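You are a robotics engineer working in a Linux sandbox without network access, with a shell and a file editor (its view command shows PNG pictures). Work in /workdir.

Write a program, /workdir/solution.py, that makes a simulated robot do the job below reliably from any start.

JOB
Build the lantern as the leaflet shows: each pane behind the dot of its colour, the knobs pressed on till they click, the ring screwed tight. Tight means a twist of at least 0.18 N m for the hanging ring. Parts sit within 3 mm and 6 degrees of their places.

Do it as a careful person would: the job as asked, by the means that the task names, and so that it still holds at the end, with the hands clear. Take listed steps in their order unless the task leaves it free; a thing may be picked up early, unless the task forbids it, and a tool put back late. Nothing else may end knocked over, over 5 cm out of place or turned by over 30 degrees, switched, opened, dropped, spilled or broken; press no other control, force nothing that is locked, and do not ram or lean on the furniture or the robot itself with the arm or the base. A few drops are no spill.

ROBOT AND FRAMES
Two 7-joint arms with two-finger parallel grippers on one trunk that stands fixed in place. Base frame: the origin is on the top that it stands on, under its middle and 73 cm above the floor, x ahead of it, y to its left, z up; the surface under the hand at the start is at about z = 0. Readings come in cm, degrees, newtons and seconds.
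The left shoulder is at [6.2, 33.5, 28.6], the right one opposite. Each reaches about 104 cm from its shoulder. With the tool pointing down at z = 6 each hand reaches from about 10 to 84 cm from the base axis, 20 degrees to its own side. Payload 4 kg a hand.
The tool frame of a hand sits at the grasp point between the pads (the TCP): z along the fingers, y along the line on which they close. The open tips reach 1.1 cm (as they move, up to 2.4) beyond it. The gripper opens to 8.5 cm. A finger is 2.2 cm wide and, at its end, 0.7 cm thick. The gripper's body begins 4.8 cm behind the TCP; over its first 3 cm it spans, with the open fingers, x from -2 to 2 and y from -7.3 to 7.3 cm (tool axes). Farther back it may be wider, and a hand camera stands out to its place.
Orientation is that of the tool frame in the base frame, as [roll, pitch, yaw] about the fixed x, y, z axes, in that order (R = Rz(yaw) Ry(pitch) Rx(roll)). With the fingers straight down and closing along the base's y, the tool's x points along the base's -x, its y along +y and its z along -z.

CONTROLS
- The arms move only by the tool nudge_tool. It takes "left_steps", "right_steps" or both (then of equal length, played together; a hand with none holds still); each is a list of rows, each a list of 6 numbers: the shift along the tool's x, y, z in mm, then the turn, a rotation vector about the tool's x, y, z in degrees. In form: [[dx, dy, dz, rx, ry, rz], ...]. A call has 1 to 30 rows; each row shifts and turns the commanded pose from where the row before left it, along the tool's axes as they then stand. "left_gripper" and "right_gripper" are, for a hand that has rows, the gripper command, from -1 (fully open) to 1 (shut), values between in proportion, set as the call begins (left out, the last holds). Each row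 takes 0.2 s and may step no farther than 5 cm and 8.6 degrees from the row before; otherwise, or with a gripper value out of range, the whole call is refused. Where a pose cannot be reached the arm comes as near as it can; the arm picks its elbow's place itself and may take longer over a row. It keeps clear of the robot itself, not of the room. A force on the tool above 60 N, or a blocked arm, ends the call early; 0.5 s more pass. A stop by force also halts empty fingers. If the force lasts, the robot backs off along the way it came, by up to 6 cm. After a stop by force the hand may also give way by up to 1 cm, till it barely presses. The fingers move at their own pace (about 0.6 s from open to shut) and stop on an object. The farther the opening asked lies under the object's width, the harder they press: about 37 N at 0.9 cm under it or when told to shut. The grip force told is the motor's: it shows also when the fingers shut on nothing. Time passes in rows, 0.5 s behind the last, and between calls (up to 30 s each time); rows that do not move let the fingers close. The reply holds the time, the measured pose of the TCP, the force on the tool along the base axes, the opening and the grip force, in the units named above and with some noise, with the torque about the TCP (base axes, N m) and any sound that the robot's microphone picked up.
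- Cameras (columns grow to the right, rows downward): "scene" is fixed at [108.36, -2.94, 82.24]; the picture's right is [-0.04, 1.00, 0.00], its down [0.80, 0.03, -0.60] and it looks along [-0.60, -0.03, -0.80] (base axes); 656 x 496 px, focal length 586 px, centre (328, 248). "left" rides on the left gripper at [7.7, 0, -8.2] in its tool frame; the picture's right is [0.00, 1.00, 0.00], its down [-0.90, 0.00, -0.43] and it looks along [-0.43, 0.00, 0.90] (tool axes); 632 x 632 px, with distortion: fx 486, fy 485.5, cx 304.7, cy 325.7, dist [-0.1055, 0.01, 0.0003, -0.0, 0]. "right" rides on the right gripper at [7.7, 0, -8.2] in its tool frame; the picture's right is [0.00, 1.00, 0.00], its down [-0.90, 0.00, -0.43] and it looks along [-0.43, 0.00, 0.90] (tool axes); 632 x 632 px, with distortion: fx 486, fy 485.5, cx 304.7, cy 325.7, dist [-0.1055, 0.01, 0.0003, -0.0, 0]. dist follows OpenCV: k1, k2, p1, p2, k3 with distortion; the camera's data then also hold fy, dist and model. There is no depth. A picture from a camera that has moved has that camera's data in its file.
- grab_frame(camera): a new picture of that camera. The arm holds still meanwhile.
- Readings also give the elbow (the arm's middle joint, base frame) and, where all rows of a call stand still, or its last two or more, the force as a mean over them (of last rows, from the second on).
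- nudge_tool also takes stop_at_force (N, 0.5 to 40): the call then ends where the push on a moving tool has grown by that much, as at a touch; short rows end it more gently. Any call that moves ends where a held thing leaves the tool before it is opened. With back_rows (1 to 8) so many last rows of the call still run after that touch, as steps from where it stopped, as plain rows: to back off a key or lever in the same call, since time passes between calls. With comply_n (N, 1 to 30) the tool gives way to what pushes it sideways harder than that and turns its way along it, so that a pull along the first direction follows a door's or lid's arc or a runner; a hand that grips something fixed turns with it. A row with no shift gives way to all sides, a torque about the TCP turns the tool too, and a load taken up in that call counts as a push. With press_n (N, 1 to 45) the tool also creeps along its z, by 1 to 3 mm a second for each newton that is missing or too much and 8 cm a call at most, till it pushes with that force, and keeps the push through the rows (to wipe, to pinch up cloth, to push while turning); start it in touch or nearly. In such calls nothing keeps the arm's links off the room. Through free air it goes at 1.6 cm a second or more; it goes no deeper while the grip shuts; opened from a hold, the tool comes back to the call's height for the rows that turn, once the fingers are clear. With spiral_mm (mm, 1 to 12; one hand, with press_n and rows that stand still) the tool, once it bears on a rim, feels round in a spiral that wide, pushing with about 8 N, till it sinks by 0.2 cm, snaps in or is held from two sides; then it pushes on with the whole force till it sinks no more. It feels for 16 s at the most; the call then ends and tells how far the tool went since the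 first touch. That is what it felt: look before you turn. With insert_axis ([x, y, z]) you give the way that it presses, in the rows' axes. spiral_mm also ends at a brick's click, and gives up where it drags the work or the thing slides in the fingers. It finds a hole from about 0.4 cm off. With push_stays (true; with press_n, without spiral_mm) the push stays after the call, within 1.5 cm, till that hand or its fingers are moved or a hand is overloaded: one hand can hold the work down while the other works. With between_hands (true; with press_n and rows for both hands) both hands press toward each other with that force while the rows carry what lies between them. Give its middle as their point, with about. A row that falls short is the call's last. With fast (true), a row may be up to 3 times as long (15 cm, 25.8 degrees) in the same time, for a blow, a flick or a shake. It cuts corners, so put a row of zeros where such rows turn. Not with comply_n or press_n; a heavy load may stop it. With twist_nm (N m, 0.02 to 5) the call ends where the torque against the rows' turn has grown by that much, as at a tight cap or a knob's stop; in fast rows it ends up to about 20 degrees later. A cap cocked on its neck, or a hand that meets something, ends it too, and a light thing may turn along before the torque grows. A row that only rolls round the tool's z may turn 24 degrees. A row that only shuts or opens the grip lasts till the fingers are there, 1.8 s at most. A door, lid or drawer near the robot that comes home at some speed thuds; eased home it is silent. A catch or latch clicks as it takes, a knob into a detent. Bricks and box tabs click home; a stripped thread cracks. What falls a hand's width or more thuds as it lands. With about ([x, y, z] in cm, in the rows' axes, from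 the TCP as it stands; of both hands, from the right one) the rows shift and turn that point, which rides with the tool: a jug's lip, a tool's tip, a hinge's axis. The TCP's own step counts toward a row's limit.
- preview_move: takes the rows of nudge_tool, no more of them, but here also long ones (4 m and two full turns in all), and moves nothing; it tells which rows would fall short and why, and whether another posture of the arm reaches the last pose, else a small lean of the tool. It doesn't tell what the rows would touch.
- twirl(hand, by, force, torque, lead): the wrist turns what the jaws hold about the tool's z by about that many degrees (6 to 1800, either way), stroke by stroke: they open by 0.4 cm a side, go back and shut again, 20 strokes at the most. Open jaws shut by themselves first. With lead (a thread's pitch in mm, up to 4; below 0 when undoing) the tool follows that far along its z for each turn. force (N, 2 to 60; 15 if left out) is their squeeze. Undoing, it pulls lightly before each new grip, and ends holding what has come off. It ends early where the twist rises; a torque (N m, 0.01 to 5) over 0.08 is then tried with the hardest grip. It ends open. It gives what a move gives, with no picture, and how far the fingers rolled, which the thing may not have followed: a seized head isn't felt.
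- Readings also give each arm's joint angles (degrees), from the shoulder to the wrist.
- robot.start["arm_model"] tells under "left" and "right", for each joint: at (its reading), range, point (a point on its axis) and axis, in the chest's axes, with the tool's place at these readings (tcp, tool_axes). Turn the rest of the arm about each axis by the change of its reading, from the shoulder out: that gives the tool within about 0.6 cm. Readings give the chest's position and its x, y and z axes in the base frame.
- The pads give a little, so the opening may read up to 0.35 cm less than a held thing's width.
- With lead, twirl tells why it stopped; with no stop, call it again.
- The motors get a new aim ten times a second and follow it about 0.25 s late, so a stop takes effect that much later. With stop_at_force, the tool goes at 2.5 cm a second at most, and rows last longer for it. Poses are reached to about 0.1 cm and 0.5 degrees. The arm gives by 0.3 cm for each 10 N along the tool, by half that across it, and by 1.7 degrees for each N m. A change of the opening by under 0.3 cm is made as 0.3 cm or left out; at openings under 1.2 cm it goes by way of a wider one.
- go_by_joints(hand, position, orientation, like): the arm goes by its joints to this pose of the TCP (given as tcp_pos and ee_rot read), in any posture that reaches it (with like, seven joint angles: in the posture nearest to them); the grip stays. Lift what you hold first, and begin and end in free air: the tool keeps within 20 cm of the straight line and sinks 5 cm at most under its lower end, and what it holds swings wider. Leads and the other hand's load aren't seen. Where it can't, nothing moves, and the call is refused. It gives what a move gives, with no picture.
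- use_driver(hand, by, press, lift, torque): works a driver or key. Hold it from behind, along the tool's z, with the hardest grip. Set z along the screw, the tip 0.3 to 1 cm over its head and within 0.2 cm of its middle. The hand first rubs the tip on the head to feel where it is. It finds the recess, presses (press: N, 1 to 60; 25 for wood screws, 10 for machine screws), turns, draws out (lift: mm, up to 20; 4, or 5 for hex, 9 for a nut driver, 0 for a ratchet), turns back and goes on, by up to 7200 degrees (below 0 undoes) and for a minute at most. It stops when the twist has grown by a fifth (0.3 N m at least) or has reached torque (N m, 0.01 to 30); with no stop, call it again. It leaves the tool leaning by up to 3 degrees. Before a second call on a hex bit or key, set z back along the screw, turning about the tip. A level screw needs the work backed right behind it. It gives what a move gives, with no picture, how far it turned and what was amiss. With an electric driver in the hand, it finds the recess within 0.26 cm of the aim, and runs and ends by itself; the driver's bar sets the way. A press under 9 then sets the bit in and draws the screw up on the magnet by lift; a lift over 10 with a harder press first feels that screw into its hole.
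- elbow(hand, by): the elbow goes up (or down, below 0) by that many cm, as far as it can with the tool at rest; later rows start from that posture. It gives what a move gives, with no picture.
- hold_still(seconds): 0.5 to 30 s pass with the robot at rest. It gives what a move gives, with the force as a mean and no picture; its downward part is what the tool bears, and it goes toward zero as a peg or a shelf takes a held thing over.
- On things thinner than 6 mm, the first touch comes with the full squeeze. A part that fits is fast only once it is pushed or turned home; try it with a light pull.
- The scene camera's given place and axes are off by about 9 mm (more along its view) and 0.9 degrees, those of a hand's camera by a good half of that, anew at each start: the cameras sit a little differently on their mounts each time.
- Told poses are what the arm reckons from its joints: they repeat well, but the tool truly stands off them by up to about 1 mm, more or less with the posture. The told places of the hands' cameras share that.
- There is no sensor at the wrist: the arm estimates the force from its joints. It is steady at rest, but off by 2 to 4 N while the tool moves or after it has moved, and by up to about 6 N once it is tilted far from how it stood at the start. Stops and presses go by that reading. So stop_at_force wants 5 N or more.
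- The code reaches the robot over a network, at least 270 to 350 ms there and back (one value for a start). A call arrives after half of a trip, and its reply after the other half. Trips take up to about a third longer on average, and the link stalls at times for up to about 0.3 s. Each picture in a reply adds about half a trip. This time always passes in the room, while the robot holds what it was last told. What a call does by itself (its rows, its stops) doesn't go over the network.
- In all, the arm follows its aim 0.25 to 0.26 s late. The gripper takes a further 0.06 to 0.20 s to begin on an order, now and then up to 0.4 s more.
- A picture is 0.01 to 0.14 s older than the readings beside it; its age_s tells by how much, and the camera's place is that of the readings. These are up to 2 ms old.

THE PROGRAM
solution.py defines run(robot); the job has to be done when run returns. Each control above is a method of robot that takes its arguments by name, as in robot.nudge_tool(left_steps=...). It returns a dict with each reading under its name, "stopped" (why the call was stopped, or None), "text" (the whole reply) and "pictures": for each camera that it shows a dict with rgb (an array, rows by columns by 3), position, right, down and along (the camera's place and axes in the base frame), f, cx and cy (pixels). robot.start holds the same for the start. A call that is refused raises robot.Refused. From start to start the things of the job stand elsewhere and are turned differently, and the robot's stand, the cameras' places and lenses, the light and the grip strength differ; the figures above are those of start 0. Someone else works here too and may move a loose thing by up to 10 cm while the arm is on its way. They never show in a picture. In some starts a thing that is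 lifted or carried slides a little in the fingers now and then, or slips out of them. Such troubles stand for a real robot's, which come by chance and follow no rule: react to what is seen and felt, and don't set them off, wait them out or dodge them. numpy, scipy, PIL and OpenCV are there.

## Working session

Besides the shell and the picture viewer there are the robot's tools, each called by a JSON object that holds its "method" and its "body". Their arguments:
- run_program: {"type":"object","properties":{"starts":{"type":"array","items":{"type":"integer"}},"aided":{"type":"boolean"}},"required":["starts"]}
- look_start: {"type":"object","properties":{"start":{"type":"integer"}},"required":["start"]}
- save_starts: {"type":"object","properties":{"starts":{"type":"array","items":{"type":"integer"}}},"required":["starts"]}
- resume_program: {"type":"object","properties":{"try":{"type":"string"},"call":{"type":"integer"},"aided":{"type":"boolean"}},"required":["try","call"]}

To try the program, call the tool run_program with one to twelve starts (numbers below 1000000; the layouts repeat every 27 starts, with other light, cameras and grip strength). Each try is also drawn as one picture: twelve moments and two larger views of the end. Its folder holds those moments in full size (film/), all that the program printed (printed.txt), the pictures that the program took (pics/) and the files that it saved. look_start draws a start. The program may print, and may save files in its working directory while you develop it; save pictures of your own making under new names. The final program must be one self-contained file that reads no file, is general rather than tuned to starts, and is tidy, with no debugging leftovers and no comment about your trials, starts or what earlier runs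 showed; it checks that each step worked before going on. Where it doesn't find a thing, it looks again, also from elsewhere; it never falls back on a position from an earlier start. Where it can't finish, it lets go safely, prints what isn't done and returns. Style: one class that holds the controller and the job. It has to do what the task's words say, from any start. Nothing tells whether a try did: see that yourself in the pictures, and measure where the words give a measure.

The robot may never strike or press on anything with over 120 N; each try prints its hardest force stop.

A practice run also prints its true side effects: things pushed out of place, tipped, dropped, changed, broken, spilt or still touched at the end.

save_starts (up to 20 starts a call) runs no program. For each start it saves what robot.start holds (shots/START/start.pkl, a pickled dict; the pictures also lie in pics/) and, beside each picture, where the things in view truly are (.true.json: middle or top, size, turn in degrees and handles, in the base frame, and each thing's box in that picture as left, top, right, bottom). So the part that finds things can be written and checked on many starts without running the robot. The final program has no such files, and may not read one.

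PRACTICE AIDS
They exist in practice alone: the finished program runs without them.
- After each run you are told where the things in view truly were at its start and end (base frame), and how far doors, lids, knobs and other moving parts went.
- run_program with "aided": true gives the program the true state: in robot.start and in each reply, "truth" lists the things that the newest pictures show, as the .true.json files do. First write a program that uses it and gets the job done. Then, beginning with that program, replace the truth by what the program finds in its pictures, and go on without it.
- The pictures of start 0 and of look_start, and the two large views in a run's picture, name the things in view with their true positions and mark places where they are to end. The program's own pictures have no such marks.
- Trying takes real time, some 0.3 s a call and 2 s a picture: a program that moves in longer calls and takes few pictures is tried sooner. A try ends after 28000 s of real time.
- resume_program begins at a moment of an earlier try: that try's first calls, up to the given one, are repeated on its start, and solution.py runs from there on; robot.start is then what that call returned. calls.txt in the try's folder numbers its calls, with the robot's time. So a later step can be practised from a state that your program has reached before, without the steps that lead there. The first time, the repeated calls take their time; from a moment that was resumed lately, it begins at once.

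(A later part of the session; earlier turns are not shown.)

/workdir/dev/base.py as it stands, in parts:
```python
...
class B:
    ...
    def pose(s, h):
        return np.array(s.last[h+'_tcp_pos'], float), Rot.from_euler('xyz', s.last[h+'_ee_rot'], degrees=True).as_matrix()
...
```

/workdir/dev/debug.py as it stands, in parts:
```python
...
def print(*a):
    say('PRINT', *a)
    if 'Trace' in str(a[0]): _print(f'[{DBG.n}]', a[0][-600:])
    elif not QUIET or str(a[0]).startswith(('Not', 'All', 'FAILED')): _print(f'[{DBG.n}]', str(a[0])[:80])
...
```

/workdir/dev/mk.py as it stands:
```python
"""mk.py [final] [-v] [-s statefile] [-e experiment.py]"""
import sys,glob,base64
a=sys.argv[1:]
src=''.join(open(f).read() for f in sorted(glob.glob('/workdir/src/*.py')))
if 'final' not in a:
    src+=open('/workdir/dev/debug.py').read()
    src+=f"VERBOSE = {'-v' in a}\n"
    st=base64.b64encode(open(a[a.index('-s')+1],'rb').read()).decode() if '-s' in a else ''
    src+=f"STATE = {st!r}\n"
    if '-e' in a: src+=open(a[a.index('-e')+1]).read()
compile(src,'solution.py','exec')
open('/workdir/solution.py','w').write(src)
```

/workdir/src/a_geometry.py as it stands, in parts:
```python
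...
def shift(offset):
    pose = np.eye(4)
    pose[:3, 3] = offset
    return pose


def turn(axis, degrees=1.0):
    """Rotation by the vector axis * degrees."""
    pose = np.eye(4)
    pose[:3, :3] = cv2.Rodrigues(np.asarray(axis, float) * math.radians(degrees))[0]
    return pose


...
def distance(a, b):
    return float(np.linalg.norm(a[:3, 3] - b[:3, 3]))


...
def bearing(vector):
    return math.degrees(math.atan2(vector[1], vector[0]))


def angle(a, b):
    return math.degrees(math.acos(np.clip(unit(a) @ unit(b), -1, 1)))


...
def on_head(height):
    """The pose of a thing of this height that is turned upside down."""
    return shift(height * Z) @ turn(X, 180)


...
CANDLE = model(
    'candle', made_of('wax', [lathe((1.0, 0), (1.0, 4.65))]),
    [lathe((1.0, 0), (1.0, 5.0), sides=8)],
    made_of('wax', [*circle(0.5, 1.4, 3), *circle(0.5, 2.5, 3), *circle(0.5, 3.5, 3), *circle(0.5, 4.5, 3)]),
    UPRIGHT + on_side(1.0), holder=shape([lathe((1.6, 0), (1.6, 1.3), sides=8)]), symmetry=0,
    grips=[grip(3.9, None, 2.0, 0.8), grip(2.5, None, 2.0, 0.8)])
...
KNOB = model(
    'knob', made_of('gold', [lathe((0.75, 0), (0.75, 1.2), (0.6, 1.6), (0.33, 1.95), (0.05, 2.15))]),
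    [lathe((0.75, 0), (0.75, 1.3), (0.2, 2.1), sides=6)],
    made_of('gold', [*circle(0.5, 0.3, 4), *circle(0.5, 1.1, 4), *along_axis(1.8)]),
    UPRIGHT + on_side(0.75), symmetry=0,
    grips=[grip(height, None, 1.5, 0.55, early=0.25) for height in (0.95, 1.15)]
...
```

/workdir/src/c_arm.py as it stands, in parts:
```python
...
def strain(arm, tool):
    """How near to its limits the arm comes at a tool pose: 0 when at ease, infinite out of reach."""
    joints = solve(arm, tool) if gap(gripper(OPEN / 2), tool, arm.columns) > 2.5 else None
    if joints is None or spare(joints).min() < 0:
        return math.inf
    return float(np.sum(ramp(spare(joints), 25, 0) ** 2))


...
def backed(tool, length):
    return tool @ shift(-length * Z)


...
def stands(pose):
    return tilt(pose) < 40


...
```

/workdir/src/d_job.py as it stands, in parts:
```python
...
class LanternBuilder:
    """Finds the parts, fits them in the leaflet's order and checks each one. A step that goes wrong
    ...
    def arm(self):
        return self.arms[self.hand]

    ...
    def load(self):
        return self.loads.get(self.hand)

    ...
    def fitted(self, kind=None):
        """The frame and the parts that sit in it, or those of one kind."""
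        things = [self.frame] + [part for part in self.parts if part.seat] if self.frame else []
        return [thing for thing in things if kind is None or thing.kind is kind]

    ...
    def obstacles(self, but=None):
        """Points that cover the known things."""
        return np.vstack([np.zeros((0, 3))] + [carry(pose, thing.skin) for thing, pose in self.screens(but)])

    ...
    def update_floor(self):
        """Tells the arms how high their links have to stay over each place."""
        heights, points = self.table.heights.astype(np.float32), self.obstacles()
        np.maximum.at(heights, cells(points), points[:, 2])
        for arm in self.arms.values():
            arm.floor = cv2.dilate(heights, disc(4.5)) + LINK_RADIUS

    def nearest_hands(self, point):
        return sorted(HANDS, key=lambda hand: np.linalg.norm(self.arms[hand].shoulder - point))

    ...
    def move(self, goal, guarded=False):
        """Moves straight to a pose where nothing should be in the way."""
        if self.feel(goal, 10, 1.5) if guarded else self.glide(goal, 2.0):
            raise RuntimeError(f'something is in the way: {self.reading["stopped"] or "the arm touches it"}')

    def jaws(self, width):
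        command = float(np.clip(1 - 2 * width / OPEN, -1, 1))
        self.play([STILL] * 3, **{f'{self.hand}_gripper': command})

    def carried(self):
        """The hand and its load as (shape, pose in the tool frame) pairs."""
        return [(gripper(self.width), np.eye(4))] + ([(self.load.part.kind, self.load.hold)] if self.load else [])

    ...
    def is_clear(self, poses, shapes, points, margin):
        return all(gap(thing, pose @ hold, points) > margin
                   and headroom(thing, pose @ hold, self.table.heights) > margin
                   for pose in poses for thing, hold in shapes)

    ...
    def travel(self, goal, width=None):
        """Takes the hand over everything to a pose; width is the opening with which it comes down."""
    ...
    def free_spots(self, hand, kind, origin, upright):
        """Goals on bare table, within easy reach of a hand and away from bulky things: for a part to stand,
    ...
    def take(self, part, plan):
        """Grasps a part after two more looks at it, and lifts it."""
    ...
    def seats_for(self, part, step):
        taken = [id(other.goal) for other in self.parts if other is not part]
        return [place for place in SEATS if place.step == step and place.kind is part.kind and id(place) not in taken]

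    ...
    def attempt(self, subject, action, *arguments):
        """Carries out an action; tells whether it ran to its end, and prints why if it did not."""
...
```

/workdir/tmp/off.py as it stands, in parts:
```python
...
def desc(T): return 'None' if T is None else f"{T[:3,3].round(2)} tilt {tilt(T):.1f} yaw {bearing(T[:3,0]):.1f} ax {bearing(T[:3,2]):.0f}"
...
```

```bash
cd /workdir && cat src/a_geometry.py
```

```text
"""Builds the stained-glass lantern of the leaflet with a two-armed robot.

Every part is described by a few convex pieces. Their outlines are fitted to the pictures of the
hand cameras to find the part on the table, in the fingers and on its seat; the same pieces keep the
hands clear of the room. Lengths are in cm, angles in degrees, poses are 4 x 4 matrices.
"""
import functools
import itertools
import math
from types import SimpleNamespace

import cv2
import numpy as np
from scipy import ndimage
from scipy.spatial import ConvexHull
from scipy.spatial.transform import Rotation

X, Y, Z = np.eye(3)
HANDS = ('left', 'right')
OTHER = {'left': 'right', 'right': 'left'}


# ---------------------------------------------------------------- poses

def shift(offset):
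    pose = np.eye(4)
    pose[:3, 3] = offset
    return pose


def turn(axis, degrees=1.0):
    """Rotation by the vector axis * degrees."""
    pose = np.eye(4)
    pose[:3, :3] = cv2.Rodrigues(np.asarray(axis, float) * math.radians(degrees))[0]
    return pose


def pose_of(origin, y, z):
    """The pose at origin with this z axis and a y axis as near to y as can be."""
    z = unit(z)
    y = unit(y - z * (z @ y))
    pose = shift(origin)
    pose[:3, :3] = np.column_stack([np.cross(y, z), y, z])
    return pose


def moved(pose, offset, rotation=(0, 0, 0)):
    """The pose, shifted and turned about its own origin, both along the base axes."""
    result = turn(rotation) @ pose
    result[:3, 3] = pose[:3, 3] + offset
    return result


def inverse(pose):
    return np.linalg.inv(pose)


def carry(pose, points):
    return np.asarray(points, float) @ pose[:3, :3].T + pose[:3, 3]


def difference(start, goal):
    """Shift and rotation vector from one pose to another, along the base axes."""
    rotation = np.degrees(cv2.Rodrigues(goal[:3, :3] @ start[:3, :3].T)[0][:, 0])
    return goal[:3, 3] - start[:3, 3], rotation


def distance(a, b):
    return float(np.linalg.norm(a[:3, 3] - b[:3, 3]))


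def unit(vector):
    return np.asarray(vector, float) / np.linalg.norm(vector)


def heading(degrees):
    return np.array([math.cos(math.radians(degrees)), math.sin(math.radians(degrees)), 0.0])


def bearing(vector):
    return math.degrees(math.atan2(vector[1], vector[0]))


def angle(a, b):
    return math.degrees(math.acos(np.clip(unit(a) @ unit(b), -1, 1)))


def tilt(pose):
    return angle(pose[:3, 2], Z)


def levelled(pose, height):
    """The pose, set upright at this height."""
    return shift([*pose[:2, 3], height]) @ turn(Z, bearing(pose[:3, 0]))


def between(start, goal, share):
    offset, rotation = difference(start, goal)
    return moved(start, offset * share, rotation * share)


# ---------------------------------------------------------------- shapes

def circle(radius, height, sides=24):
    return np.array([radius * heading(360 * i / sides) + height * Z for i in range(sides)])


def lathe(*profile, sides=24):
    """A convex solid of revolution from (radius, height) pairs."""
    return np.vstack([circle(radius, height, sides) for radius, height in profile])


def box(xs, ys, zs):
    return np.array(list(itertools.product(xs, ys, zs)), float)


def around(points, count, first=0.0):
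    """Copies of a piece, spread evenly round the z axis."""
    return [carry(turn(Z, first + 360 * i / count), points) for i in range(count)]


def hoop(section, count):
    """Convex segments of a ring about z whose cross-section is given as (radius, height) pairs."""
    half = 180 / count
    stretch = 1 + math.radians(half) ** 2 / 3
    return around([r * stretch * heading(a) + h * Z for r, h in section for a in (-half, half)], count)


def solid(pieces):
    """The faces of convex pieces: rows of outward normal and offset, and each piece's first row."""
    faces = [np.unique(ConvexHull(piece).equations.round(4), axis=0) for piece in pieces]
    return np.vstack(faces), np.cumsum([0] + [len(f) for f in faces[:-1]])


def depth_outside(body, points):
    """About how far each point lies outside a solid; below zero within it."""
    faces, firsts = body
    return np.maximum.reduceat(points @ faces[:, :3].T + faces[:, 3], firsts, axis=1).min(axis=1)


def behind(body, eye, points):
    """Which points a solid hides from the eye."""
    faces, firsts = body
    start = faces[:, :3] @ eye + faces[:, 3]
    rate = (points - eye) @ faces[:, :3].T + 1e-9
    crossing = -start / rate
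    enters = np.maximum.reduceat(np.where(rate < 0, crossing, 0), firsts, axis=1)
    leaves = np.minimum.reduceat(np.where(rate > 0, crossing, 0.99), firsts, axis=1)
    return (enters < np.minimum(leaves, 0.99)).any(axis=1)


def skin(pieces, spacing=0.9):
    """Points that cover the surface of convex pieces."""
    points = []
    for piece in pieces:
        for a, b, c in piece[ConvexHull(piece).simplices]:
            n = math.ceil(max(np.linalg.norm([b - a, c - a, c - b], axis=1)) / spacing)
            i, j = np.nonzero(np.add.outer(np.arange(n + 1), np.arange(n + 1)) <= n)
            points.append(a + np.outer(i, b - a) / n + np.outer(j, c - a) / n)
    points = np.vstack(points)
    return points[np.unique(np.round(points / (0.6 * spacing)), axis=0, return_index=True)[1]]


def shape(bulk, spacing=0.9):
    """Something that hides and obstructs, made of convex pieces."""
    return SimpleNamespace(bulk=bulk, corners=np.vstack(bulk), body=solid(bulk), skin=skin(bulk, spacing))


def model(name, looks, bulk, core, rests, falls=(), opaque=False, holder=None, underside=None, spacing=0.9, **details):
    """A kind of thing.

    looks: (material, convex piece) pairs whose outline is looked for; bulk: its coarse shape, which
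    hides some of that outline if opaque; core: (material, point) pairs that a search tests; rests:
    the poses it may lie in; falls: those it may end in when it drops among other things; holder: the
    shape of what it may stand in; underside: the kind it looks like from below, if that differs.
    """
    ends = np.cumsum([0] + [len(piece) for _, piece in looks])
    return SimpleNamespace(
        name=name, points=np.vstack([piece for _, piece in looks]), core=core, rests=rests, falls=list(falls),
        opaque=opaque, holder=holder, underside=underside, top=np.vstack(bulk)[:, 2].max() * Z,
        pieces=[(material, a, b) for (material, _), a, b in zip(looks, ends, ends[1:])],
        **vars(shape(bulk, spacing)), **details)


def made_of(material, pieces):
    return [(material, np.asarray(piece, float)) for piece in pieces]


def spun(pose, span, step):
    return [turn(Z, yaw) @ pose for yaw in np.arange(0, span, step)]


def on_side(height, slope=0.0):
    """Poses of a thing that lies on its side with its origin at this height."""
    return spun(shift(height * Z) @ turn(X, 90 + slope), 360, 20)


def on_head(height):
    """The pose of a thing of this height that is turned upside down."""
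    return shift(height * Z) @ turn(X, 180)


def along_axis(*heights):
    return [height * Z for height in heights]


def grip(height, closing, width, cover, lying=False, low=False, early=0.0):
    """A way to hold a part.

    height: where on its axis; closing: along which of its axes (None: any way across); width: how wide
    it is there; cover: how far the finger tips pass that point; lying: it only serves for a part that
    lies; low: the tips go down to the table, but no farther; early: how high over its seat the part is let go.
    """
    return SimpleNamespace(height=height, closing=closing, width=width, cover=cover, lying=lying or low, low=low,
                           early=early)


UPRIGHT = [np.eye(4)]
BOARD = 0.8
FLOOR, POST_TOP, COLLAR, EAVES, PIN_TOP = 1.8, 12.6, 13.8, 13.88, 15.2
PIN_CIRCLE, DOT_CIRCLE, GROOVE = 8.1, 7.7, 6.13
COLOURS = ('red', 'gold', 'green', 'blue')
PEG = lathe((0.38, FLOOR), (0.38, 3.3), (0.28, 3.4), sides=12)
COLLARS = around(lathe((0.6, 13.4), (0.6, COLLAR), sides=12) + PIN_CIRCLE * X, 4, 45)
PINS = around(lathe((0.22, COLLAR), (0.22, 15.05), (0.14, PIN_TOP), sides=8) + PIN_CIRCLE * X, 4, 45)
DOTS = list(zip(COLOURS * 2, around(circle(0.63, FLOOR + 0.05, 16) + DOT_CIRCLE * X, 8, 22.5)))
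FRAME = model(
    'frame', DOTS + made_of('gold', COLLARS + PINS + [PEG]),
    [lathe((9.4, 0), (9.4, FLOOR), sides=8)]
    + around(box((5.95, 7.05), (-0.8, 0.8), (FLOOR, POST_TOP)), 8)
    + around(box((5.75, 6.5), (-2.2, 2.2), (FLOOR, FLOOR + 0.6)), 8, 22.5)
    + around(lathe((0.35, FLOOR), (0.35, 13.4), (0.2, PIN_TOP), sides=4) + PIN_CIRCLE * X, 4, 45),
    [(colour, dot.mean(axis=0)) for colour, dot in DOTS] + made_of('gold', around([PIN_CIRCLE, 0, COLLAR], 4, 45)),
    spun(np.eye(4), 180, 3), opaque=True, symmetry=180)
CAGE = shape(FRAME.bulk[1:])

CANDLESTICK = model(
    'candlestick',
    made_of('gold', [lathe((1.9, 0), (1.9, 0.4)), lathe((0.88, 0.4), (0.88, 1.8), (0.55, 2.6)),
                     lathe((0.55, 2.6), (0.85, 3.45), (0.55, 4.3)), lathe((0.55, 4.3), (1.0, 4.8)),
                     lathe((1.9, 4.8), (1.9, 5.2)), lathe((1.33, 5.2), (1.33, 7.5))]),
    [lathe((1.9, 0), (1.9, 0.4), sides=8), lathe((0.85, 0.4), (0.85, 4.8), sides=6),
     lathe((1.9, 4.8), (1.9, 5.2), sides=8), lathe((1.33, 5.2), (1.33, 7.5), sides=8)],
    made_of('gold', [*along_axis(1, 2, 3.5, 5, 6, 7), *circle(1.3, 0.3, 6), *circle(1.3, 5, 6), *circle(0.8, 7, 6)]),
    UPRIGHT + on_side(1.9), symmetry=0,
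    grips=[grip(6.85, None, 2.66, 1.2), grip(2.9, None, 1.75, 0.9)])

PAN_BOTTOM = model(
    'drip pan', made_of('steel', hoop([(2.8, 0), (1.42, 0)], 20)),
    [lathe((2.8, 0), (2.8, 1.1), sides=10)], made_of('steel', circle(2.1, 0.7, 12)), [on_head(1.1)])
PAN = model(
    'drip pan', made_of('steel', hoop([(2.8, 1.1), (2.45, 1.1), (1.42, 0.25)], 20)), PAN_BOTTOM.bulk, PAN_BOTTOM.core,
    UPRIGHT, PAN_BOTTOM.rests, underside=PAN_BOTTOM, symmetry=0, grips=[grip(0.65, None, 5.6, 0.45)])

CANDLE = model(
    'candle', made_of('wax', [lathe((1.0, 0), (1.0, 4.65))]),
    [lathe((1.0, 0), (1.0, 5.0), sides=8)],
    made_of('wax', [*circle(0.5, 1.4, 3), *circle(0.5, 2.5, 3), *circle(0.5, 3.5, 3), *circle(0.5, 4.5, 3)]),
    UPRIGHT + on_side(1.0), holder=shape([lathe((1.6, 0), (1.6, 1.3), sides=8)]), symmetry=0,
    grips=[grip(3.9, None, 2.0, 0.8), grip(2.5, None, 2.0, 0.8)])

HOLDER = shape([box((-2.9, 2.9), (-1.0, 1.0), (0, 2.0))])
SHEET = box((-2.2, 2.2), (-0.15, 0.15), (0, 12))
PANES = {colour: model(
    f'{colour} pane'.replace('gold', 'yellow'), made_of(colour, [SHEET]), [SHEET],
    made_of(colour, box((-1.7, 0, 1.7), (0,), (3, 6, 9, 10.5, 11.6))),
    spun(np.eye(4), 180, 10) + on_side(0.15),
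    [pose for slope in (-16, -38, -60) for pose in on_side(0.15, slope)]
    + [pose @ turn(Z, 90) for slope in (0, -12) for pose in on_side(2.2, slope)], holder=HOLDER, symmetry=180,
    grips=[grip(11.0, Y, 0.3, 0.8)] + [grip(height, X, 4.4, 0.5, low=True) for height in (6, 3.5, 1.2)]
    + [grip(1.0, Y, 0.3, 0.8, lying=True), grip(10.9, X, 4.4, 0.8, early=1.2)])
    for colour in COLOURS}

STAR = [shift([4.39, 0, 1.7]) @ turn(Y, 42) @ turn(Z, 45 * i) for i in range(4)]
STARS = [piece for pose in STAR
         for piece in around(carry(pose, [0.85 * X, 0.41 * Y, -0.85 * X, -0.41 * Y]), 8, 22.5)]
STUD = lathe((0.29, 6.2), (0.29, 8.25), (0.2, 8.4), sides=12)
SHELL = [lathe((7.35, 0), (7.35, 0.3), sides=8), lathe((6.1, 0.3), (2.3, 3.4), sides=8),
         lathe((2.6, 3.4), (2.6, 3.8), sides=8)]
ROOF = model(
    'roof', made_of('gold', STARS + [STUD]) + made_of('steel', SHELL + [lathe((1.55, 3.8), (1.55, 6.2))] + around(
        lathe((0.9, 0), (0.9, 0.3), sides=16) + PIN_CIRCLE * X, 4, 45)),
    SHELL + [lathe((1.55, 3.8), (1.55, 6.2), sides=8), lathe((0.3, 6.2), (0.3, 8.4), sides=4)]
    + around(lathe((0.9, 0), (0.9, 0.3), sides=6) + PIN_CIRCLE * X, 4, 45),
    made_of('gold', around([4.39, 0, 1.7], 8, 22.5) + along_axis(7.3))
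    + made_of('steel', around([6.3, 0, 0.3], 8, 22.5) + around([8.6, 0, 0.3], 4, 45) + around([7.6, 0, 0.3], 4, 45)),
    spun(np.eye(4), 90, 5), opaque=True, spacing=0.5, symmetry=90, grips=[grip(5.2, None, 3.1, 1.0)])

ROOFED_FRAME = model(
    'lantern', DOTS + made_of('gold', PINS + [piece + EAVES * Z for piece in STARS + [STUD]]),
    FRAME.bulk + [piece + EAVES * Z for piece in ROOF.bulk],
    FRAME.core + [(material, point + EAVES * Z) for material, point in ROOF.core],
    FRAME.rests, opaque=True, symmetry=180)

KNOB = model(
    'knob', made_of('gold', [lathe((0.75, 0), (0.75, 1.2), (0.6, 1.6), (0.33, 1.95), (0.05, 2.15))]),
    [lathe((0.75, 0), (0.75, 1.3), (0.2, 2.1), sides=6)],
    made_of('gold', [*circle(0.5, 0.3, 4), *circle(0.5, 1.1, 4), *along_axis(1.8)]),
    UPRIGHT + on_side(0.75), symmetry=0,
    grips=[grip(height, None, 1.5, 0.55, early=0.25) for height in (0.95, 1.15)]
    + [grip(1.07, Z, 2.15, 0.55, lying=True)])

TOOTH = [[r, y, 1.0] for r in (1.75, 2.05) for y in (-0.42, 0.42)] + [[1.75, 0, 1.7], [2.05, 0, 1.7]]
CROWN = model(
    'crown', made_of('gold', hoop([(1.65, 0), (2.12, 0), (2.12, 1), (1.65, 1)], 16) + around(TOOTH, 12)),
    hoop([(1.65, 0), (2.0, 0), (2.0, 1.5), (1.65, 1.5)], 8), made_of('gold', circle(1.9, 0.8, 12)),
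    spun(np.eye(4), 30, 10), on_side(2.12), symmetry=0, grips=[grip(0.65, None, 4.24, 0.45)])

HOOD = model(
    'smoke hood', made_of('copper', [lathe((2.6, 0), (2.6, 0.6), (0.35, 1.2))]),
    [lathe((2.6, 0), (2.6, 0.6), (0.4, 1.2), sides=10)], made_of('copper', [*circle(2.1, 0.6, 8), *circle(1, 0.8, 4)]),
    UPRIGHT, symmetry=0, grips=[grip(0.4, None, 5.2, 0.28), grip(0.5, None, 5.2, 0.25)])

NUT = (0.88, 0), (0.88, 1.05), (0.45, 1.5)
LOOP = shift(2.7 * Z) @ turn(X, 90)
RING = model(
    'ring', made_of('gold', [lathe(*NUT)] + [
        carry(LOOP, piece) for piece in hoop([(1.2 + x, y) for x, y, _ in circle(0.28, 0, 8)], 12)]),
    [lathe(*NUT, sides=8), carry(LOOP, lathe((1.46, -0.22), (1.46, 0.22), sides=8))],
    made_of('gold', [*circle(0.5, 0.3, 4), *circle(0.5, 1.0, 4), *carry(LOOP, circle(1.2, 0, 10))]),
    spun(np.eye(4), 180, 20) + on_side(1.06, 11), symmetry=180,
    grips=[grip(3.1, Y, 0.55, 1.0), grip(0.1, None, 1.76, 0.65, lying=True), grip(2.7, X, 2.92, 0.6, low=True)])
DISCS = [PAN, CROWN, HOOD]
PASSED_ON = [RING, *DISCS, *PANES.values()]


def nearest_alike(kind, pose, reference):
    """Of the poses in which a thing looks the same, the one that is turned least from a reference."""
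    spin = bearing(reference[:3, 0] @ pose[:3, :3])
    return pose @ turn(Z, kind.symmetry * round(spin / kind.symmetry) if kind.symmetry else spin)


def seat(step, kind, pose, host=None, depth=2.0, caught=0.8, toll=0.0, onward=None):
    """A place for a part: the leaflet's step, what goes there, its pose in the frame, onto what it
    slides, from how high, from which height on it can no longer fall off, and what speaks against it.
    A place in the air has onward: how the part is to sit in the hand that takes it over there."""
    return SimpleNamespace(step=step, kind=kind, pose=pose, host=host, depth=depth, caught=caught, toll=toll,
                           onward=onward)


SEATS = [
    seat(2, CANDLESTICK, shift(FLOOR * Z), FRAME, 1.6, 0.8),
    seat(3, PAN, shift((FLOOR + 5.25) * Z), CANDLESTICK, 2.25, 1.4),
    seat(4, CANDLE, shift((FLOOR + 6.0) * Z), CANDLESTICK, 1.5, 0.9),
    *[seat(5, PANES[colour], turn(Z, 22.5 + 45 * i) @ shift([GROOVE, 0, FLOOR]) @ turn(Z, 90), FRAME,
           POST_TOP - FLOOR, 7.0) for i, colour in enumerate(COLOURS * 2)],
    seat(6, ROOF, shift(EAVES * Z), FRAME, PIN_TOP - EAVES, 0.65),
    *[seat(7, KNOB, shift(PIN_CIRCLE * heading(45 + 90 * i) + (EAVES + 0.3) * Z), FRAME, 1.05, 0.7) for i in range(4)],
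    seat(8, CROWN, shift((EAVES + 3.8) * Z), ROOF, 2.4, 1.4),
    seat(9, HOOD, shift((EAVES + 6.2) * Z), ROOF, 2.2, 1.3),
    seat(10, RING, shift((EAVES + 7.45) * Z), ROOF, 1.0, 1.3)]
```

```bash
cd /workdir && cat src/b_vision.py; cat tmp/v5.py tmp/v6.py tmp/lg.sh
```

```text
# ---------------------------------------------------------------- the hand

OPEN = 8.5
CAMERA_MOUNT = pose_of([7.7, 0, -8.2], np.array([-0.9, 0, -0.43]), [-0.43, 0, 0.9])


def finger_reach(width):
    """How far the finger tips pass the TCP at this opening."""
    return math.sqrt(5.75 ** 2 - (width / 2 - 0.55) ** 2) - 3.32


@functools.lru_cache(maxsize=None)
def hand_shape(millimetres):
    inner, tip = millimetres / 20, finger_reach(millimetres / 10)
    finger = [box((-1.1, 1.1), (inner, inner + 0.75), (tip - 3.8, tip)),
              np.vstack([box((-0.8, 0.8), (inner + 0.5, inner + 1.2), (tip - 1.2,)),
                         box((-1.3, 1.3), (inner + 0.1, inner + 1.6), (tip - 4.0,))]),
              np.vstack([box((-1.95, 1.95), (inner, inner + 1.6), (tip - 4.4,)),
                         box((-1.95, 1.95), (0.8, 3.8), (-9.0,))]),
              np.vstack([box((-1.35, 1.35), (inner, inner + 1.6), (tip - 4.0,)),
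                         box((-1.35, 1.35), (inner + 3.3,), (tip - 4.8, tip - 6.0)),
                         box((-1.35, 1.35), (0.8, 6.8), (-9.0,))])]
    front = finger + [piece * [1, -1, 1] for piece in finger] + [box((-3.2, 3.2), (-3.0, 3.0), (-9.0, -6.2))]
    back = [lathe((4.9, -9.0), (4.9, -36.0), sides=8), box((3.0, 10.4), (-2.8, 2.8), (-13.5, -7.2))]
    return SimpleNamespace(**vars(shape(front + back, 3.0)), front=shape(front, 3.0), tips=np.vstack(front[0:8:4]))


def gripper(width):
    """The hand in its tool frame at an opening: fingers, links and body in front, then wrist and camera."""
    return hand_shape(round(10 * float(np.clip(width, 0, OPEN))))


# ---------------------------------------------------------------- pictures

TABLE_TINT = np.array([0.875, 1.0, 0.9], np.float32)
CELL = 0.4
GRID = np.stack(np.meshgrid(np.arange(0, 100, CELL), np.arange(-76, 64, CELL), [0.0], indexing='ij'), axis=-1)[:, :, 0]
MATERIALS = {
    'gold': lambda warm, yellow, light: ramp(yellow - warm / 3, 0.17, 0.32) * band(warm, 0.04, 0.42, 0.1),
    'red': lambda warm, yellow, light: ramp(warm - yellow, 0.04, 0.22) * ramp(warm, 0.12, 0.25),
    'green': lambda warm, yellow, light: ramp(yellow - 0.8 * warm, 0.23, 0.42) * ramp(warm, 0.18, 0.06),
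    'blue': lambda warm, yellow, light: ramp(yellow, 0.0, -0.17),
    'copper': lambda warm, yellow, light: ramp(warm, 0.25, 0.335) * band(yellow, 0.1, 0.28, 0.07),
    'wax': lambda warm, yellow, light: (
        band(warm, 0.0, 0.11, 0.06) * band(yellow, 0.1, 0.21, 0.04) * ramp(light, 0.4, 0.6)),
    'steel': lambda warm, yellow, light: (
        band(warm, -0.04, 0.04, 0.06) * ramp(yellow, 0.12, 0.06) * ramp(light, 0.3, 0.6)),
    'table': lambda warm, yellow, light: (
        band(warm, -0.17, -0.09, 0.04) * band(yellow, 0.06, 0.15, 0.04) * ramp(light, 0.4, 0.6)),
    'wood': lambda warm, yellow, light: (
        band(warm, 0.17, 0.3, 0.04) * band(yellow, 0.1, 0.22, 0.05) * ramp(light, 0.8, 0.65)),
    'paper': lambda warm, yellow, light: (
        band(warm, -0.03, 0.06, 0.04) * band(yellow, -0.03, 0.06, 0.04) * ramp(light, 0.55, 0.8)),
}


def ramp(values, zero, one):
    return np.clip((values - zero) / (one - zero), 0, 1)


def band(values, low, high, soft):
    return ramp(values, low - soft, low) * ramp(values, high + soft, high)


def colours(rgb):
    """A picture's colours at evenly spread places, and their hues: each divided by its green."""
    pixels = cv2.blur(rgb, (7, 7))[::4, ::4].reshape(-1, 3).astype(np.float32) + 1
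    return pixels, pixels / pixels[:, 1:2]


def table_colour(rgb, expected, least=0.08):
    """The colour of the mint table top in a picture, or None if less than this share of it shows the table."""
    pixels, hues = colours(rgb)
    mint = (np.abs(hues - expected / expected[1]).max(axis=1) < 0.06) & (pixels[:, 1] > 0.55 * expected[1])
    return np.median(pixels[mint], axis=0) if mint.mean() > least else None


def first_table_colour(rgb):
    """The table's colour in a picture of unknown cast: that of the least red of the large pale areas."""
    pixels, hues = colours(rgb)
    pale = (hues[:, 0] > 0.62) & (np.abs(hues[:, 2] - 0.92) < 0.2) & (pixels[:, 1] > 0.8 * pixels[:, 1].mean())
    least_red = np.argsort(np.where(pale, hues[:, 0], math.inf))[:len(pixels) // 14]
    return table_colour(rgb, np.median(pixels[least_red], axis=0), 0)


def likeness(view, material):
    """For each pixel, from 0 to 255, how much it looks like a material."""
    if material not in view.maps:
        r, g, b = cv2.split(cv2.GaussianBlur(view.rgb.astype(np.float32), (3, 3), 0.6) * view.gain)
        top = np.maximum(np.maximum(r, g), b) + 0.04
        view.maps[material] = (255 * MATERIALS[material]((r - g) / top, (g - b) / top, g)).astype(np.uint8)
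    return view.maps[material]


def project(view, points, camera=None):
    """Base-frame points in pixels of an ideal lens, counted from the picture's centre."""
    camera = view.camera if camera is None else camera
    local = (points - camera[:3, 3]) @ camera[:3, :3]
    return view.focus * local[..., :2] / np.maximum(local[..., 2:], 0.5)


def to_pixels(view, ideal):
    k1, k2, p1, p2, _ = view.distortion
    x, y = np.moveaxis(ideal / view.focus, -1, 0)
    r2 = np.minimum(x * x + y * y, 2.0)
    scale = 1 + k1 * r2 + k2 * r2 * r2
    bent = [x * scale + 2 * p1 * x * y + p2 * (r2 + 2 * x * x), y * scale + p1 * (r2 + 2 * y * y) + 2 * p2 * x * y]
    return (np.stack(bent, axis=-1) * view.focus + view.centre).astype(np.float32)


def sample(image, pixels):
    """The image's values, scaled to 1, at a 2-D array of pixel places; zero outside it."""
    return cv2.remap(image, pixels, None, cv2.INTER_LINEAR) / np.float32(255)


def uncovered(view, screens):
    """Where a picture shows none of these (shape, pose) pairs."""
    free = np.full(view.rgb.shape[:2], 255, np.uint8)
    for thing, pose in screens + view.screens:
        for piece in thing.bulk:
            pixels = to_pixels(view, project(view, carry(pose, piece))).clip(-3000, 3000)
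            cv2.fillConvexPoly(free, cv2.convexHull(pixels.round().astype(np.int32)), 0)
    return cv2.erode(free, np.ones((7, 7)))


def outline(view, kind, pose, spacing=3.0):
    """Points of a thing's outline in a picture: in its own frame, with normals and materials."""
    ideal = project(view, carry(pose, kind.points)).clip(-2000, 2000)
    corner = np.clip(ideal.min(axis=0), -450, 450) - 4
    size = (np.clip(ideal.max(axis=0), -450, 450) + 5 - corner).astype(int)
    ideal = (ideal - corner).astype(np.float32)
    materials = list(dict.fromkeys(material for material, _, _ in kind.pieces))
    masks = np.zeros((len(materials), size[1] * 2, size[0] * 2), np.uint8)
    edges = []
    for material, first, last in kind.pieces:
        hull = cv2.convexHull(ideal[first:last], returnPoints=False)[:, 0] + first
        cv2.fillConvexPoly(masks[materials.index(material)], (ideal[hull] * 32).astype(np.int32), 1, shift=4)
        edges += zip(hull, [*hull[1:], hull[0]], itertools.repeat(materials.index(material)))
    a, b, numbers = np.array(edges).T
    step = ideal[b] - ideal[a]
    length = np.minimum(np.linalg.norm(step, axis=1), 1000)
    ends = np.cumsum(length)
    places = np.arange(spacing / 2, ends[-1], spacing)
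    edge = np.searchsorted(ends, places)
    share = 1 - (ends[edge] - places)[:, None] / length[edge, None]
    normals = step[edge, ::-1] * [1, -1] / np.linalg.norm(step[edge], axis=1)[:, None]
    column, row = np.round(2 * (ideal[a[edge]] + share * step[edge] + 1.2 * normals)).astype(int).T
    keep = (column >= 0) & (row >= 0) & (column < masks.shape[2]) & (row < masks.shape[1])
    keep[keep] = masks[numbers[edge][keep], row[keep], column[keep]] == 0
    points = kind.points[a[edge]] * (1 - share) + kind.points[b[edge]] * share
    return points[keep], normals[keep], np.array(materials)[numbers[edge][keep]]


def match_edges(view, kind, pose, reach, screens):
    """Looks across a thing's expected outline, up to reach cm, for the edge of its material."""
    from_below = kind.underside and (view.camera - pose)[:3, 3] @ pose[:3, 2] < 0
    points, normals, materials = outline(view, kind.underside if from_below else kind, pose)
    world = carry(pose, points)
    ideal = project(view, world)
    pixels = to_pixels(view, ideal)
    keep = np.all((pixels > 6) & (pixels < np.array(view.rgb.shape[1::-1]) - 7), axis=1)
    for thing, place in screens + view.screens + ([(kind, pose)] if kind.opaque else []):
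        local = inverse(place)
        keep[keep] = ~behind(thing.body, carry(local, view.camera[:3, 3]), carry(local, world[keep]))
    points, normals, materials, ideal = points[keep], normals[keep], materials[keep], ideal[keep]
    zoom = view.focus[0] / distance(view.camera, pose)
    reach = int(np.clip(round(reach * zoom), 3, 24))
    offsets = np.arange(-reach - 3, reach + 4.0)
    profiles = np.zeros((len(points), len(offsets)), np.float32)
    lines = to_pixels(view, ideal[:, None] + normals[:, None] * offsets[:, None])
    for material in set(materials):
        profiles[materials == material] = sample(likeness(view, material), lines[materials == material])
    fall = ndimage.correlate1d(profiles, np.array([0.4, 0.6, 0, -0.6, -0.4]), axis=1)[:, 2:-2]
    best = np.argmax(fall[:, 1:-1] * (1 - 0.4 * np.abs(offsets[3:-3]) / (reach + 1)), axis=1)
    before, peak, after = (fall[np.arange(len(best)), best + i] for i in range(3))
    offset = best - reach + np.clip((after - before) / (2 * np.maximum(2 * peak - before - after, 1e-3)), -0.5, 0.5)
    weight = ramp(peak, 0.15, 0.45)
    return SimpleNamespace(view=view, points=points, normals=normals, reach=reach, weight=weight,
                           found=ideal + normals * offset[:, None],
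                           borne=weight * ramp(np.abs(offset) / max(1, 0.04 * zoom), 2.5, 1.2))


def misfit(match, pose, camera=None):
    """How many pixels the outline at a pose lies off the matched edges."""
    return np.sum((project(match.view, carry(pose, match.points), camera) - match.found) * match.normals, axis=1)


def robust_fit(errors, weights, values, slack, scale):
    """Gauss-Newton steps that shrink errors(values), heed outliers little and keep values near zero."""
    for _ in range(3):
        error = errors(values)
        slopes = np.column_stack([(errors(values + 0.01 * e) - error) / 0.01 for e in np.eye(len(values))])
        weighted = slopes.T * (0.3 * weights / (1 + (error / scale) ** 2) ** 2)
        stiffness = np.diag(1 / np.square(slack))
        values = values - np.linalg.solve(weighted @ slopes + stiffness, weighted @ error + stiffness @ values)
    return values


def agreement(views, kind, pose, screens, reach=0.12, doubt=8):
    """The share of a thing's visible outline that the pictures bear out; so many points are counted
    against it in any case."""
    borne = np.concatenate([match_edges(view, kind, pose, reach, screens).borne for view in views])
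    return float(borne.sum() / (len(borne) + doubt))


def fit(views, kind, pose, slack, screens, hinge=None, reach=0.7):
    """Fits a thing's pose to pictures. slack: how far it may well shift along and turn about the axes
    of hinge. A seventh unknown takes up by how many pixels the pictures swell its outline."""
    hinge = shift(pose[:3, 3]) if hinge is None else hinge
    local = inverse(hinge) @ pose

    def posed(values):
        return hinge @ shift(values[:3]) @ turn(values[3:6]) @ local

    values = np.zeros(7)
    for span in np.geomspace(reach, 0.1, 5):
        matches = [match_edges(view, kind, posed(values), span, screens) for view in views]
        values = robust_fit(
            lambda v: np.concatenate([misfit(match, posed(v)) for match in matches]) + v[6],
            np.concatenate([match.weight for match in matches]), values, (*slack, 0.7),
            np.concatenate([np.full(len(match.weight), 0.5 * match.reach) for match in matches]))
    return posed(values), agreement(views, kind, posed(values), screens)


def window(centre, radius):
    """The part of the grid round a point."""
    return GRID[np.abs(GRID[:, 0, 0] - centre[0]) < radius][:, np.abs(GRID[0, :, 1] - centre[1]) < radius]


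def cells(points):
    """The grid cells under points."""
    index = np.round((np.asarray(points)[..., :2] - GRID[0, 0, :2]) / CELL).astype(int)
    return tuple(np.moveaxis(np.clip(index, 0, np.array(GRID.shape[:2]) - 1), -1, 0))


def disc(radius):
    size = 2 * round(radius / CELL) + 1
    return cv2.getStructuringElement(cv2.MORPH_ELLIPSE, (size, size))


def layers(views, grid, screens):
    """Returns layer(material, level): a map that tells for each cell of a grid, at the height
    level * CELL, how much the pictures agree on that material there."""
    masks = [uncovered(view, screens) for view in views]

    @functools.lru_cache(maxsize=None)
    def layer(material, level):
        pixels = [to_pixels(view, project(view, grid + level * CELL * Z)) for view in views]
        seen = [sample(mask, places) for mask, places in zip(masks, pixels)]
        votes = sum(sample(likeness(view, material), p) * s for view, p, s in zip(views, pixels, seen))
        return votes / np.maximum(sum(seen), min(2, len(views)))
    return layer


def guesses(layer, grid, kind, region, supports, fallen=False):
    """Poses within a region of a grid where a thing's core points lie in its materials, best first."""
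    found = []
    for rest, support in itertools.product(kind.rests + (kind.falls if fallen else []), supports):
        score = np.zeros(region.shape, np.float32)
        for material, point in kind.core:
            i, j, level = np.round((carry(rest, point) + support * Z) / CELL).astype(int)
            score += np.roll(layer(material, level), (-i, -j), axis=(0, 1))
        score = (cv2.GaussianBlur(score, (3, 3), 0.6) - 0.7 * cv2.blur(score, (15, 15))) * region / len(kind.core)
        for _ in range(3 if len(kind.rests) > 3 else 8):
            i, j = np.unravel_index(np.argmax(score), score.shape)
            found.append((score[i, j], shift(grid[i, j] + support * Z) @ rest))
            score[max(i - 5, 0):i + 6, max(j - 5, 0):j + 6] = 0
    return [pose for score, pose in sorted(found, key=lambda f: -f[0]) if score > 0.1]


def with_holder(kind, pose, screens):
    """The screens, and the holder that may hide the foot of a standing thing."""
    return screens + [(kind.holder, pose)] if kind.holder and tilt(pose) < 12 else screens


def settled(kind, pose):
    """The nearest pose in which a thing rests on the table, a board or the frame's base."""
    rest = min(kind.rests, key=lambda rest: abs(tilt(rest) - tilt(pose)))
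    axis, middle = 0 if stands(rest) else 2, kind.corners.mean(axis=0)
    rest = turn(Z, bearing(pose[:3, axis]) - bearing(rest[:3, axis])) @ rest
    offset = carry(pose, middle) - carry(rest, middle)
    return moved(rest, [*offset[:2], min((0.0, BOARD, FLOOR), key=lambda level: abs(level - offset[2]))])


def fit_at_rest(views, kind, pose, screens, reach=0.7):
    """Fits a loose thing, taking it to rest on something level unless it clearly does not."""
    screens = with_holder(kind, pose, screens)
    slack = (1, 1, 0.5, 10, 10, 20) if len(views) > 1 else (1, 1, 0.02, 0.2, 0.2, 20)
    pose, quality = fit(views, kind, pose, slack, screens, reach=reach)
    rest = settled(kind, pose)
    if abs(tilt(rest) - tilt(pose)) < 15 and distance(rest, pose) < 0.9:
        rest, borne = fit(views, kind, rest, (1, 1, 0.03, 0.01, 0.01, 20), screens, reach=0.3)
        if borne > quality - 0.06:
            return rest, borne
    return pose, quality


def detect(views, kind, grid, region, screens, fallen, last):
    """The pose within a region of a grid, or near its last one, at which a thing best explains the pictures,
    and how well. One that may have fallen is also looked for aslant, on the frame's base and on the holders."""
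    supports = (0.0, BOARD, FLOOR, BOARD + 2) if fallen else (0.0, BOARD)
    poses = guesses(layers(views, grid, screens), grid, kind, region, supports, fallen)[:60]
    poses += [] if last is None else [last]
    poses.sort(key=lambda pose: -agreement(views, kind, pose, with_holder(kind, pose, screens), 0.3))
    fits = [fit_at_rest(views, kind, pose, screens) for pose in poses[:14 if fallen else 5]]
    if fits and fallen and kind.falls:
        best = max(fits, key=lambda found: found[1])[0]
        fits += [fit_at_rest(views, kind, best @ shift(slide * Z), screens) for slide in (-2.4, -1.2, 1.2, 2.4)]
    return max(fits, key=lambda found: found[1], default=(None, 0.0))


def wick_contrast(views, pose):
    """How clearly the pictures show a thin line that stands out from the top of a candle at a pose."""
    points, contrast = carry(pose, np.outer(np.linspace(5.05, 5.4, 7), Z)), 0.0
    for view in views:
        across = unit(np.cross(pose[:3, 2], points[0] - view.camera[:3, 3]))
        pixels = to_pixels(view, project(view, points[:, None] + np.outer(np.linspace(-0.4, 0.4, 21), across)))
        profile = np.log(sample(view.rgb, pixels).mean(axis=0) + 0.2)
        ridges = np.sum((profile[5:-5] - profile[:-10]) * (profile[5:-5] - profile[10:]), axis=1)
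        contrast += math.sqrt(max(0.0, ridges.max()))
    return contrast


def blobs(mask, least_area):
    """The connected patches of a grid mask that cover at least this many square cm."""
    labels, count = ndimage.label(mask)
    return [labels == i for i in range(1, count + 1) if np.sum(labels == i) * CELL ** 2 >= least_area]


def hull_of(mask):
    filled = np.zeros(mask.shape, np.uint8)
    if mask.any():
        cv2.fillConvexPoly(filled, cv2.convexHull(cv2.findNonZero(mask.astype(np.uint8))), 1)
    return filled > 0


def rectangle_round(mask):
    corners = cv2.boxPoints(cv2.minAreaRect(cv2.findNonZero(mask.astype(np.uint8))))
    return cv2.fillConvexPoly(np.zeros(mask.shape, np.uint8), corners.round().astype(np.int32), 1) > 0


def opened(mask, radius):
    return cv2.morphologyEx(mask.astype(np.uint8), cv2.MORPH_OPEN, disc(radius)) > 0


def leaflet_heights(points):
    """How high the leaflet stands over the points of its footprint: it rises from the long side that
    faces away from the robot."""
    outward = max((heading(yaw) for yaw in range(-90, 90, 2)),
                  key=lambda way: np.sum(points @ way > np.max(points @ way) - 2.5))
    return np.minimum(3 + 1.5 * (np.max(points @ outward) - points @ outward), 26)


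def chart(views, screens):
    """Maps the table: its extent, where it is bare, how high boards and bulky things surely stand on it,
    how far the bulky ones are away, and how high the boards stand if their edges are taken generously."""
    layer = layers(views, GRID, screens)
    nothing = np.zeros(GRID.shape[:2], bool)
    bare = layer('table', 0) > 0.3
    top = hull_of(functools.reduce(np.logical_or, blobs(opened(bare, 0.8), 120), nothing))
    wood = cv2.blur(layer('wood', 2), (5, 5)) > 0.4
    patches = blobs(opened(wood & top, 1.2), 150)
    boards, rectangles = (functools.reduce(np.logical_or, map(fill, patches), nothing)
                          for fill in (hull_of, rectangle_round))
    taken = nothing.copy()
    for thing, pose in screens:
        under = nothing.copy()
        under[cells(carry(pose, thing.corners))] = True
        taken |= hull_of(under)
    heights = BOARD * cv2.erode(boards.astype(np.uint8), disc(1.0))
    for patch in blobs(opened(top & ~bare & ~boards & ~taken, 3.0), 280):
        patch = hull_of(patch)
        heights[patch] = leaflet_heights(GRID[patch]) if layer('paper', 0)[patch].mean() > 0.2 else 8.5
    return SimpleNamespace(top=top, bare=bare & top, heights=heights,
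                           space=ndimage.distance_transform_edt(heights < 2) * CELL,
                           boards=BOARD * cv2.dilate(rectangles.astype(np.uint8), disc(0.4)))
exec(open('/workdir/tmp/off.py').read())
# for each run: closest empty-handed views of pan, candle, crown, hood
def crop(v,pt,r,tag):
    c=to_pixels(v,project(v,pt[None]))[0]; h=int(r*v.focus[0]/np.linalg.norm(v.camera[:3,3]-pt))
    im=cv2.getRectSubPix(v.rgb[:,:,::-1].copy(),(2*h,2*h),(float(c[0]),float(c[1]))); im=cv2.resize(im,(195,195),interpolation=cv2.INTER_AREA)
    cv2.putText(im,tag,(3,12),0,.42,(0,0,255),1); return im
ims=[]
for run,(x,y) in eval(sys.argv[1]).items():
    d=glob.glob(f'runs/{sys.argv[2]}_start{run}')[0]; fs=sorted(glob.glob(d+'/pics/*.json'),key=lambda f:int(os.path.basename(f).split('_')[0]))
    near=[]
    for f in fs:
        c=json.load(open(f))
        if 'scene' in f: continue
        t=pose_of(c['position'],np.array(c['down']),np.array(c['along']))@inverse(CAMERA_MOUNT)
        near.append((f.replace('.json','.png'),np.hypot(t[0,3]-x,t[1,3]-y),t[2,3]))
    def pick(z0,z1,k=-1):
        c=[f for f,r,z in near if r<3.3 and z0<z<z1]; return c[k] if c else None
    for nm,f,z,r in (('candle',pick(15.2,17.2),9.5,4.2),('crown',pick(22.0,23.8),19,3.6),('hood',pick(24.2,25.7),20.7,3.6),('end',near[-1][0],22,4)):
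        ims.append(crop(mkview(f),np.array([x,y,z]),r,f'{run} {nm} {os.path.basename(f)[:4]}') if f else np.zeros((195,195,3),np.uint8))
grid(ims,8)
exec(open('/workdir/tmp/off.py').read())
d=glob.glob('runs/'+sys.argv[1]+'*')[0]; a,z=int(sys.argv[2]),int(sys.argv[3]); W=int(sys.argv[4]) if len(sys.argv)>4 else 250
fs=sorted(glob.glob(d+'/pics/*.json'),key=lambda f:int(os.path.basename(f).split('_')[0]))
ims=[]
for f in fs:
    n=int(os.path.basename(f).split('_')[0])
    if a<=n<=z:
        c=json.load(open(f)); t=pose_of(c['position'],np.array(c['down']),np.array(c['along']))@inverse(CAMERA_MOUNT)
        im=cv2.resize(cv2.imread(f.replace('.json','.png')),(W,W),interpolation=cv2.INTER_AREA)
        cv2.putText(im,f'{os.path.basename(f)[:5]} {t[:3,3].round().astype(int)} {180-tilt(t):.0f}',(3,14),0,.45,(0,0,255),1); ims.append(im)
print(len(ims)); grid(ims[:30],1500//W)
#!/bin/bash
# lg.sh run from to [grep]
awk -F'[][]' -v a=$2 -v b=$3 '$2>=a && $2<=b' /workdir/runs/$1*/log.txt | grep -v "so far" | grep -E "${4:-.}" | sed -E "s/'insert_axis': \[[^]]*\]//; s/nudge_tool/n/; s/go_by_joints \{[^}]*\}/GO/; s/'stop_at_force'/sf/; s/(_gripper': -?[01]\.[0-9]{2})[0-9]*/\1/; s/\[[0-9.]+s cpu.*//; s/ +/ /g; s/, / /g" | cut -c1-${W:-170}
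```

```bash
cd /workdir && cat > dev/x7.py <<'EOF'
QUIET = False
_tell = LanternBuilder.tell_ends
_wick = wick_contrast
WICKS = []
def wick_contrast(views, pose):
    WICKS.append(round(_wick(views, pose), 2)); return _wick(views, pose)
def tell_ends(self, part):
    before = part.pose
    part.pose = part.pose @ on_head(part.kind.points[:, 2].max())
    WICKS.clear()
    _tell(self, part)
    print('ENDS %s turned %.0f moved %.2f %s %s' % (part.kind.name, angle(before[:3, 2], part.pose[:3, 2]), distance(before, part.pose), WICKS, desc(part.pose)[:13]))
LanternBuilder.tell_ends = tell_ends
def drop(self, part, rng):
    self.update_floor()
    plan = next(p for h in self.nearest_hands(part.pose[:3, 3]) if (p := self.plan(part, self.free_spots(h, part.kind, part.pose, True), h)))
    self.take(part, plan)
    spot = self.free_spots(self.hand, part.kind, turn(Z, rng.uniform(0, 360)) @ turn(X, 90), False)[0]
    middle = spot.pose[:3, 3] * [1, 1, 0]
    goal = shift(middle + (8 if part.kind is CANDLE else 6) * Z) @ turn(Z, bearing(middle - self.arm.shoulder)) @ turn(Y, 180)
    goal = min((goal @ turn(Z, r) @ turn(Y, 40) for r in rng.uniform(0, 360, 8)), key=lambda g: strain(self.arm, g) + 10 * (not self.is_clear([g], self.carried(), self.obstacles(part), 1)))
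    self.travel(goal)
    self.jaws(4); self.move(backed(self.aimed, 5)); self.jaws(0)
    raise RuntimeError(f'TEST DROP from {desc(self.tool @ self.load.hold)}')
def build(self):
    rng = np.random.default_rng(int(abs(self.frame.pose[0, 3] * 1000)))
    for step in (2, 3, 4, 6, 7):
        dropped = False
        while waiting := [part for part in self.parts if not part.seat and self.seats_for(part, step) and part.tries < 8 and (step < 7 or part.tries or not dropped or not stands(part.pose))]:
            part = min(waiting, key=self.turn_of)
            if not self.fitted(self.seats_for(part, step)[0].host): break
            if part.kind in (CANDLE, KNOB) and not dropped and stands(part.pose):
                self.attempt('drop', drop, self, part, rng); self.attempt('letting go', self.let_go)
                part.tried = []
            dropped = True
            part.tries += 1
            WICKS.clear()
            if not self.attempt(part.kind.name, self.install, part, step):
                self.attempt('letting go', self.let_go)
            if part.seat and part.kind is CANDLE: print(f'SEATED candle {WICKS} tries {part.tries}')
            if part.tries == 8 and not part.seat: print(f'FAILED {part.kind.name}')
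    self.parts = [p for p in self.parts if p.seat or p.tries]
LanternBuilder.build = build
EOF
python3 dev/mk.py -e dev/x7.py
```

```text
(no output)
```

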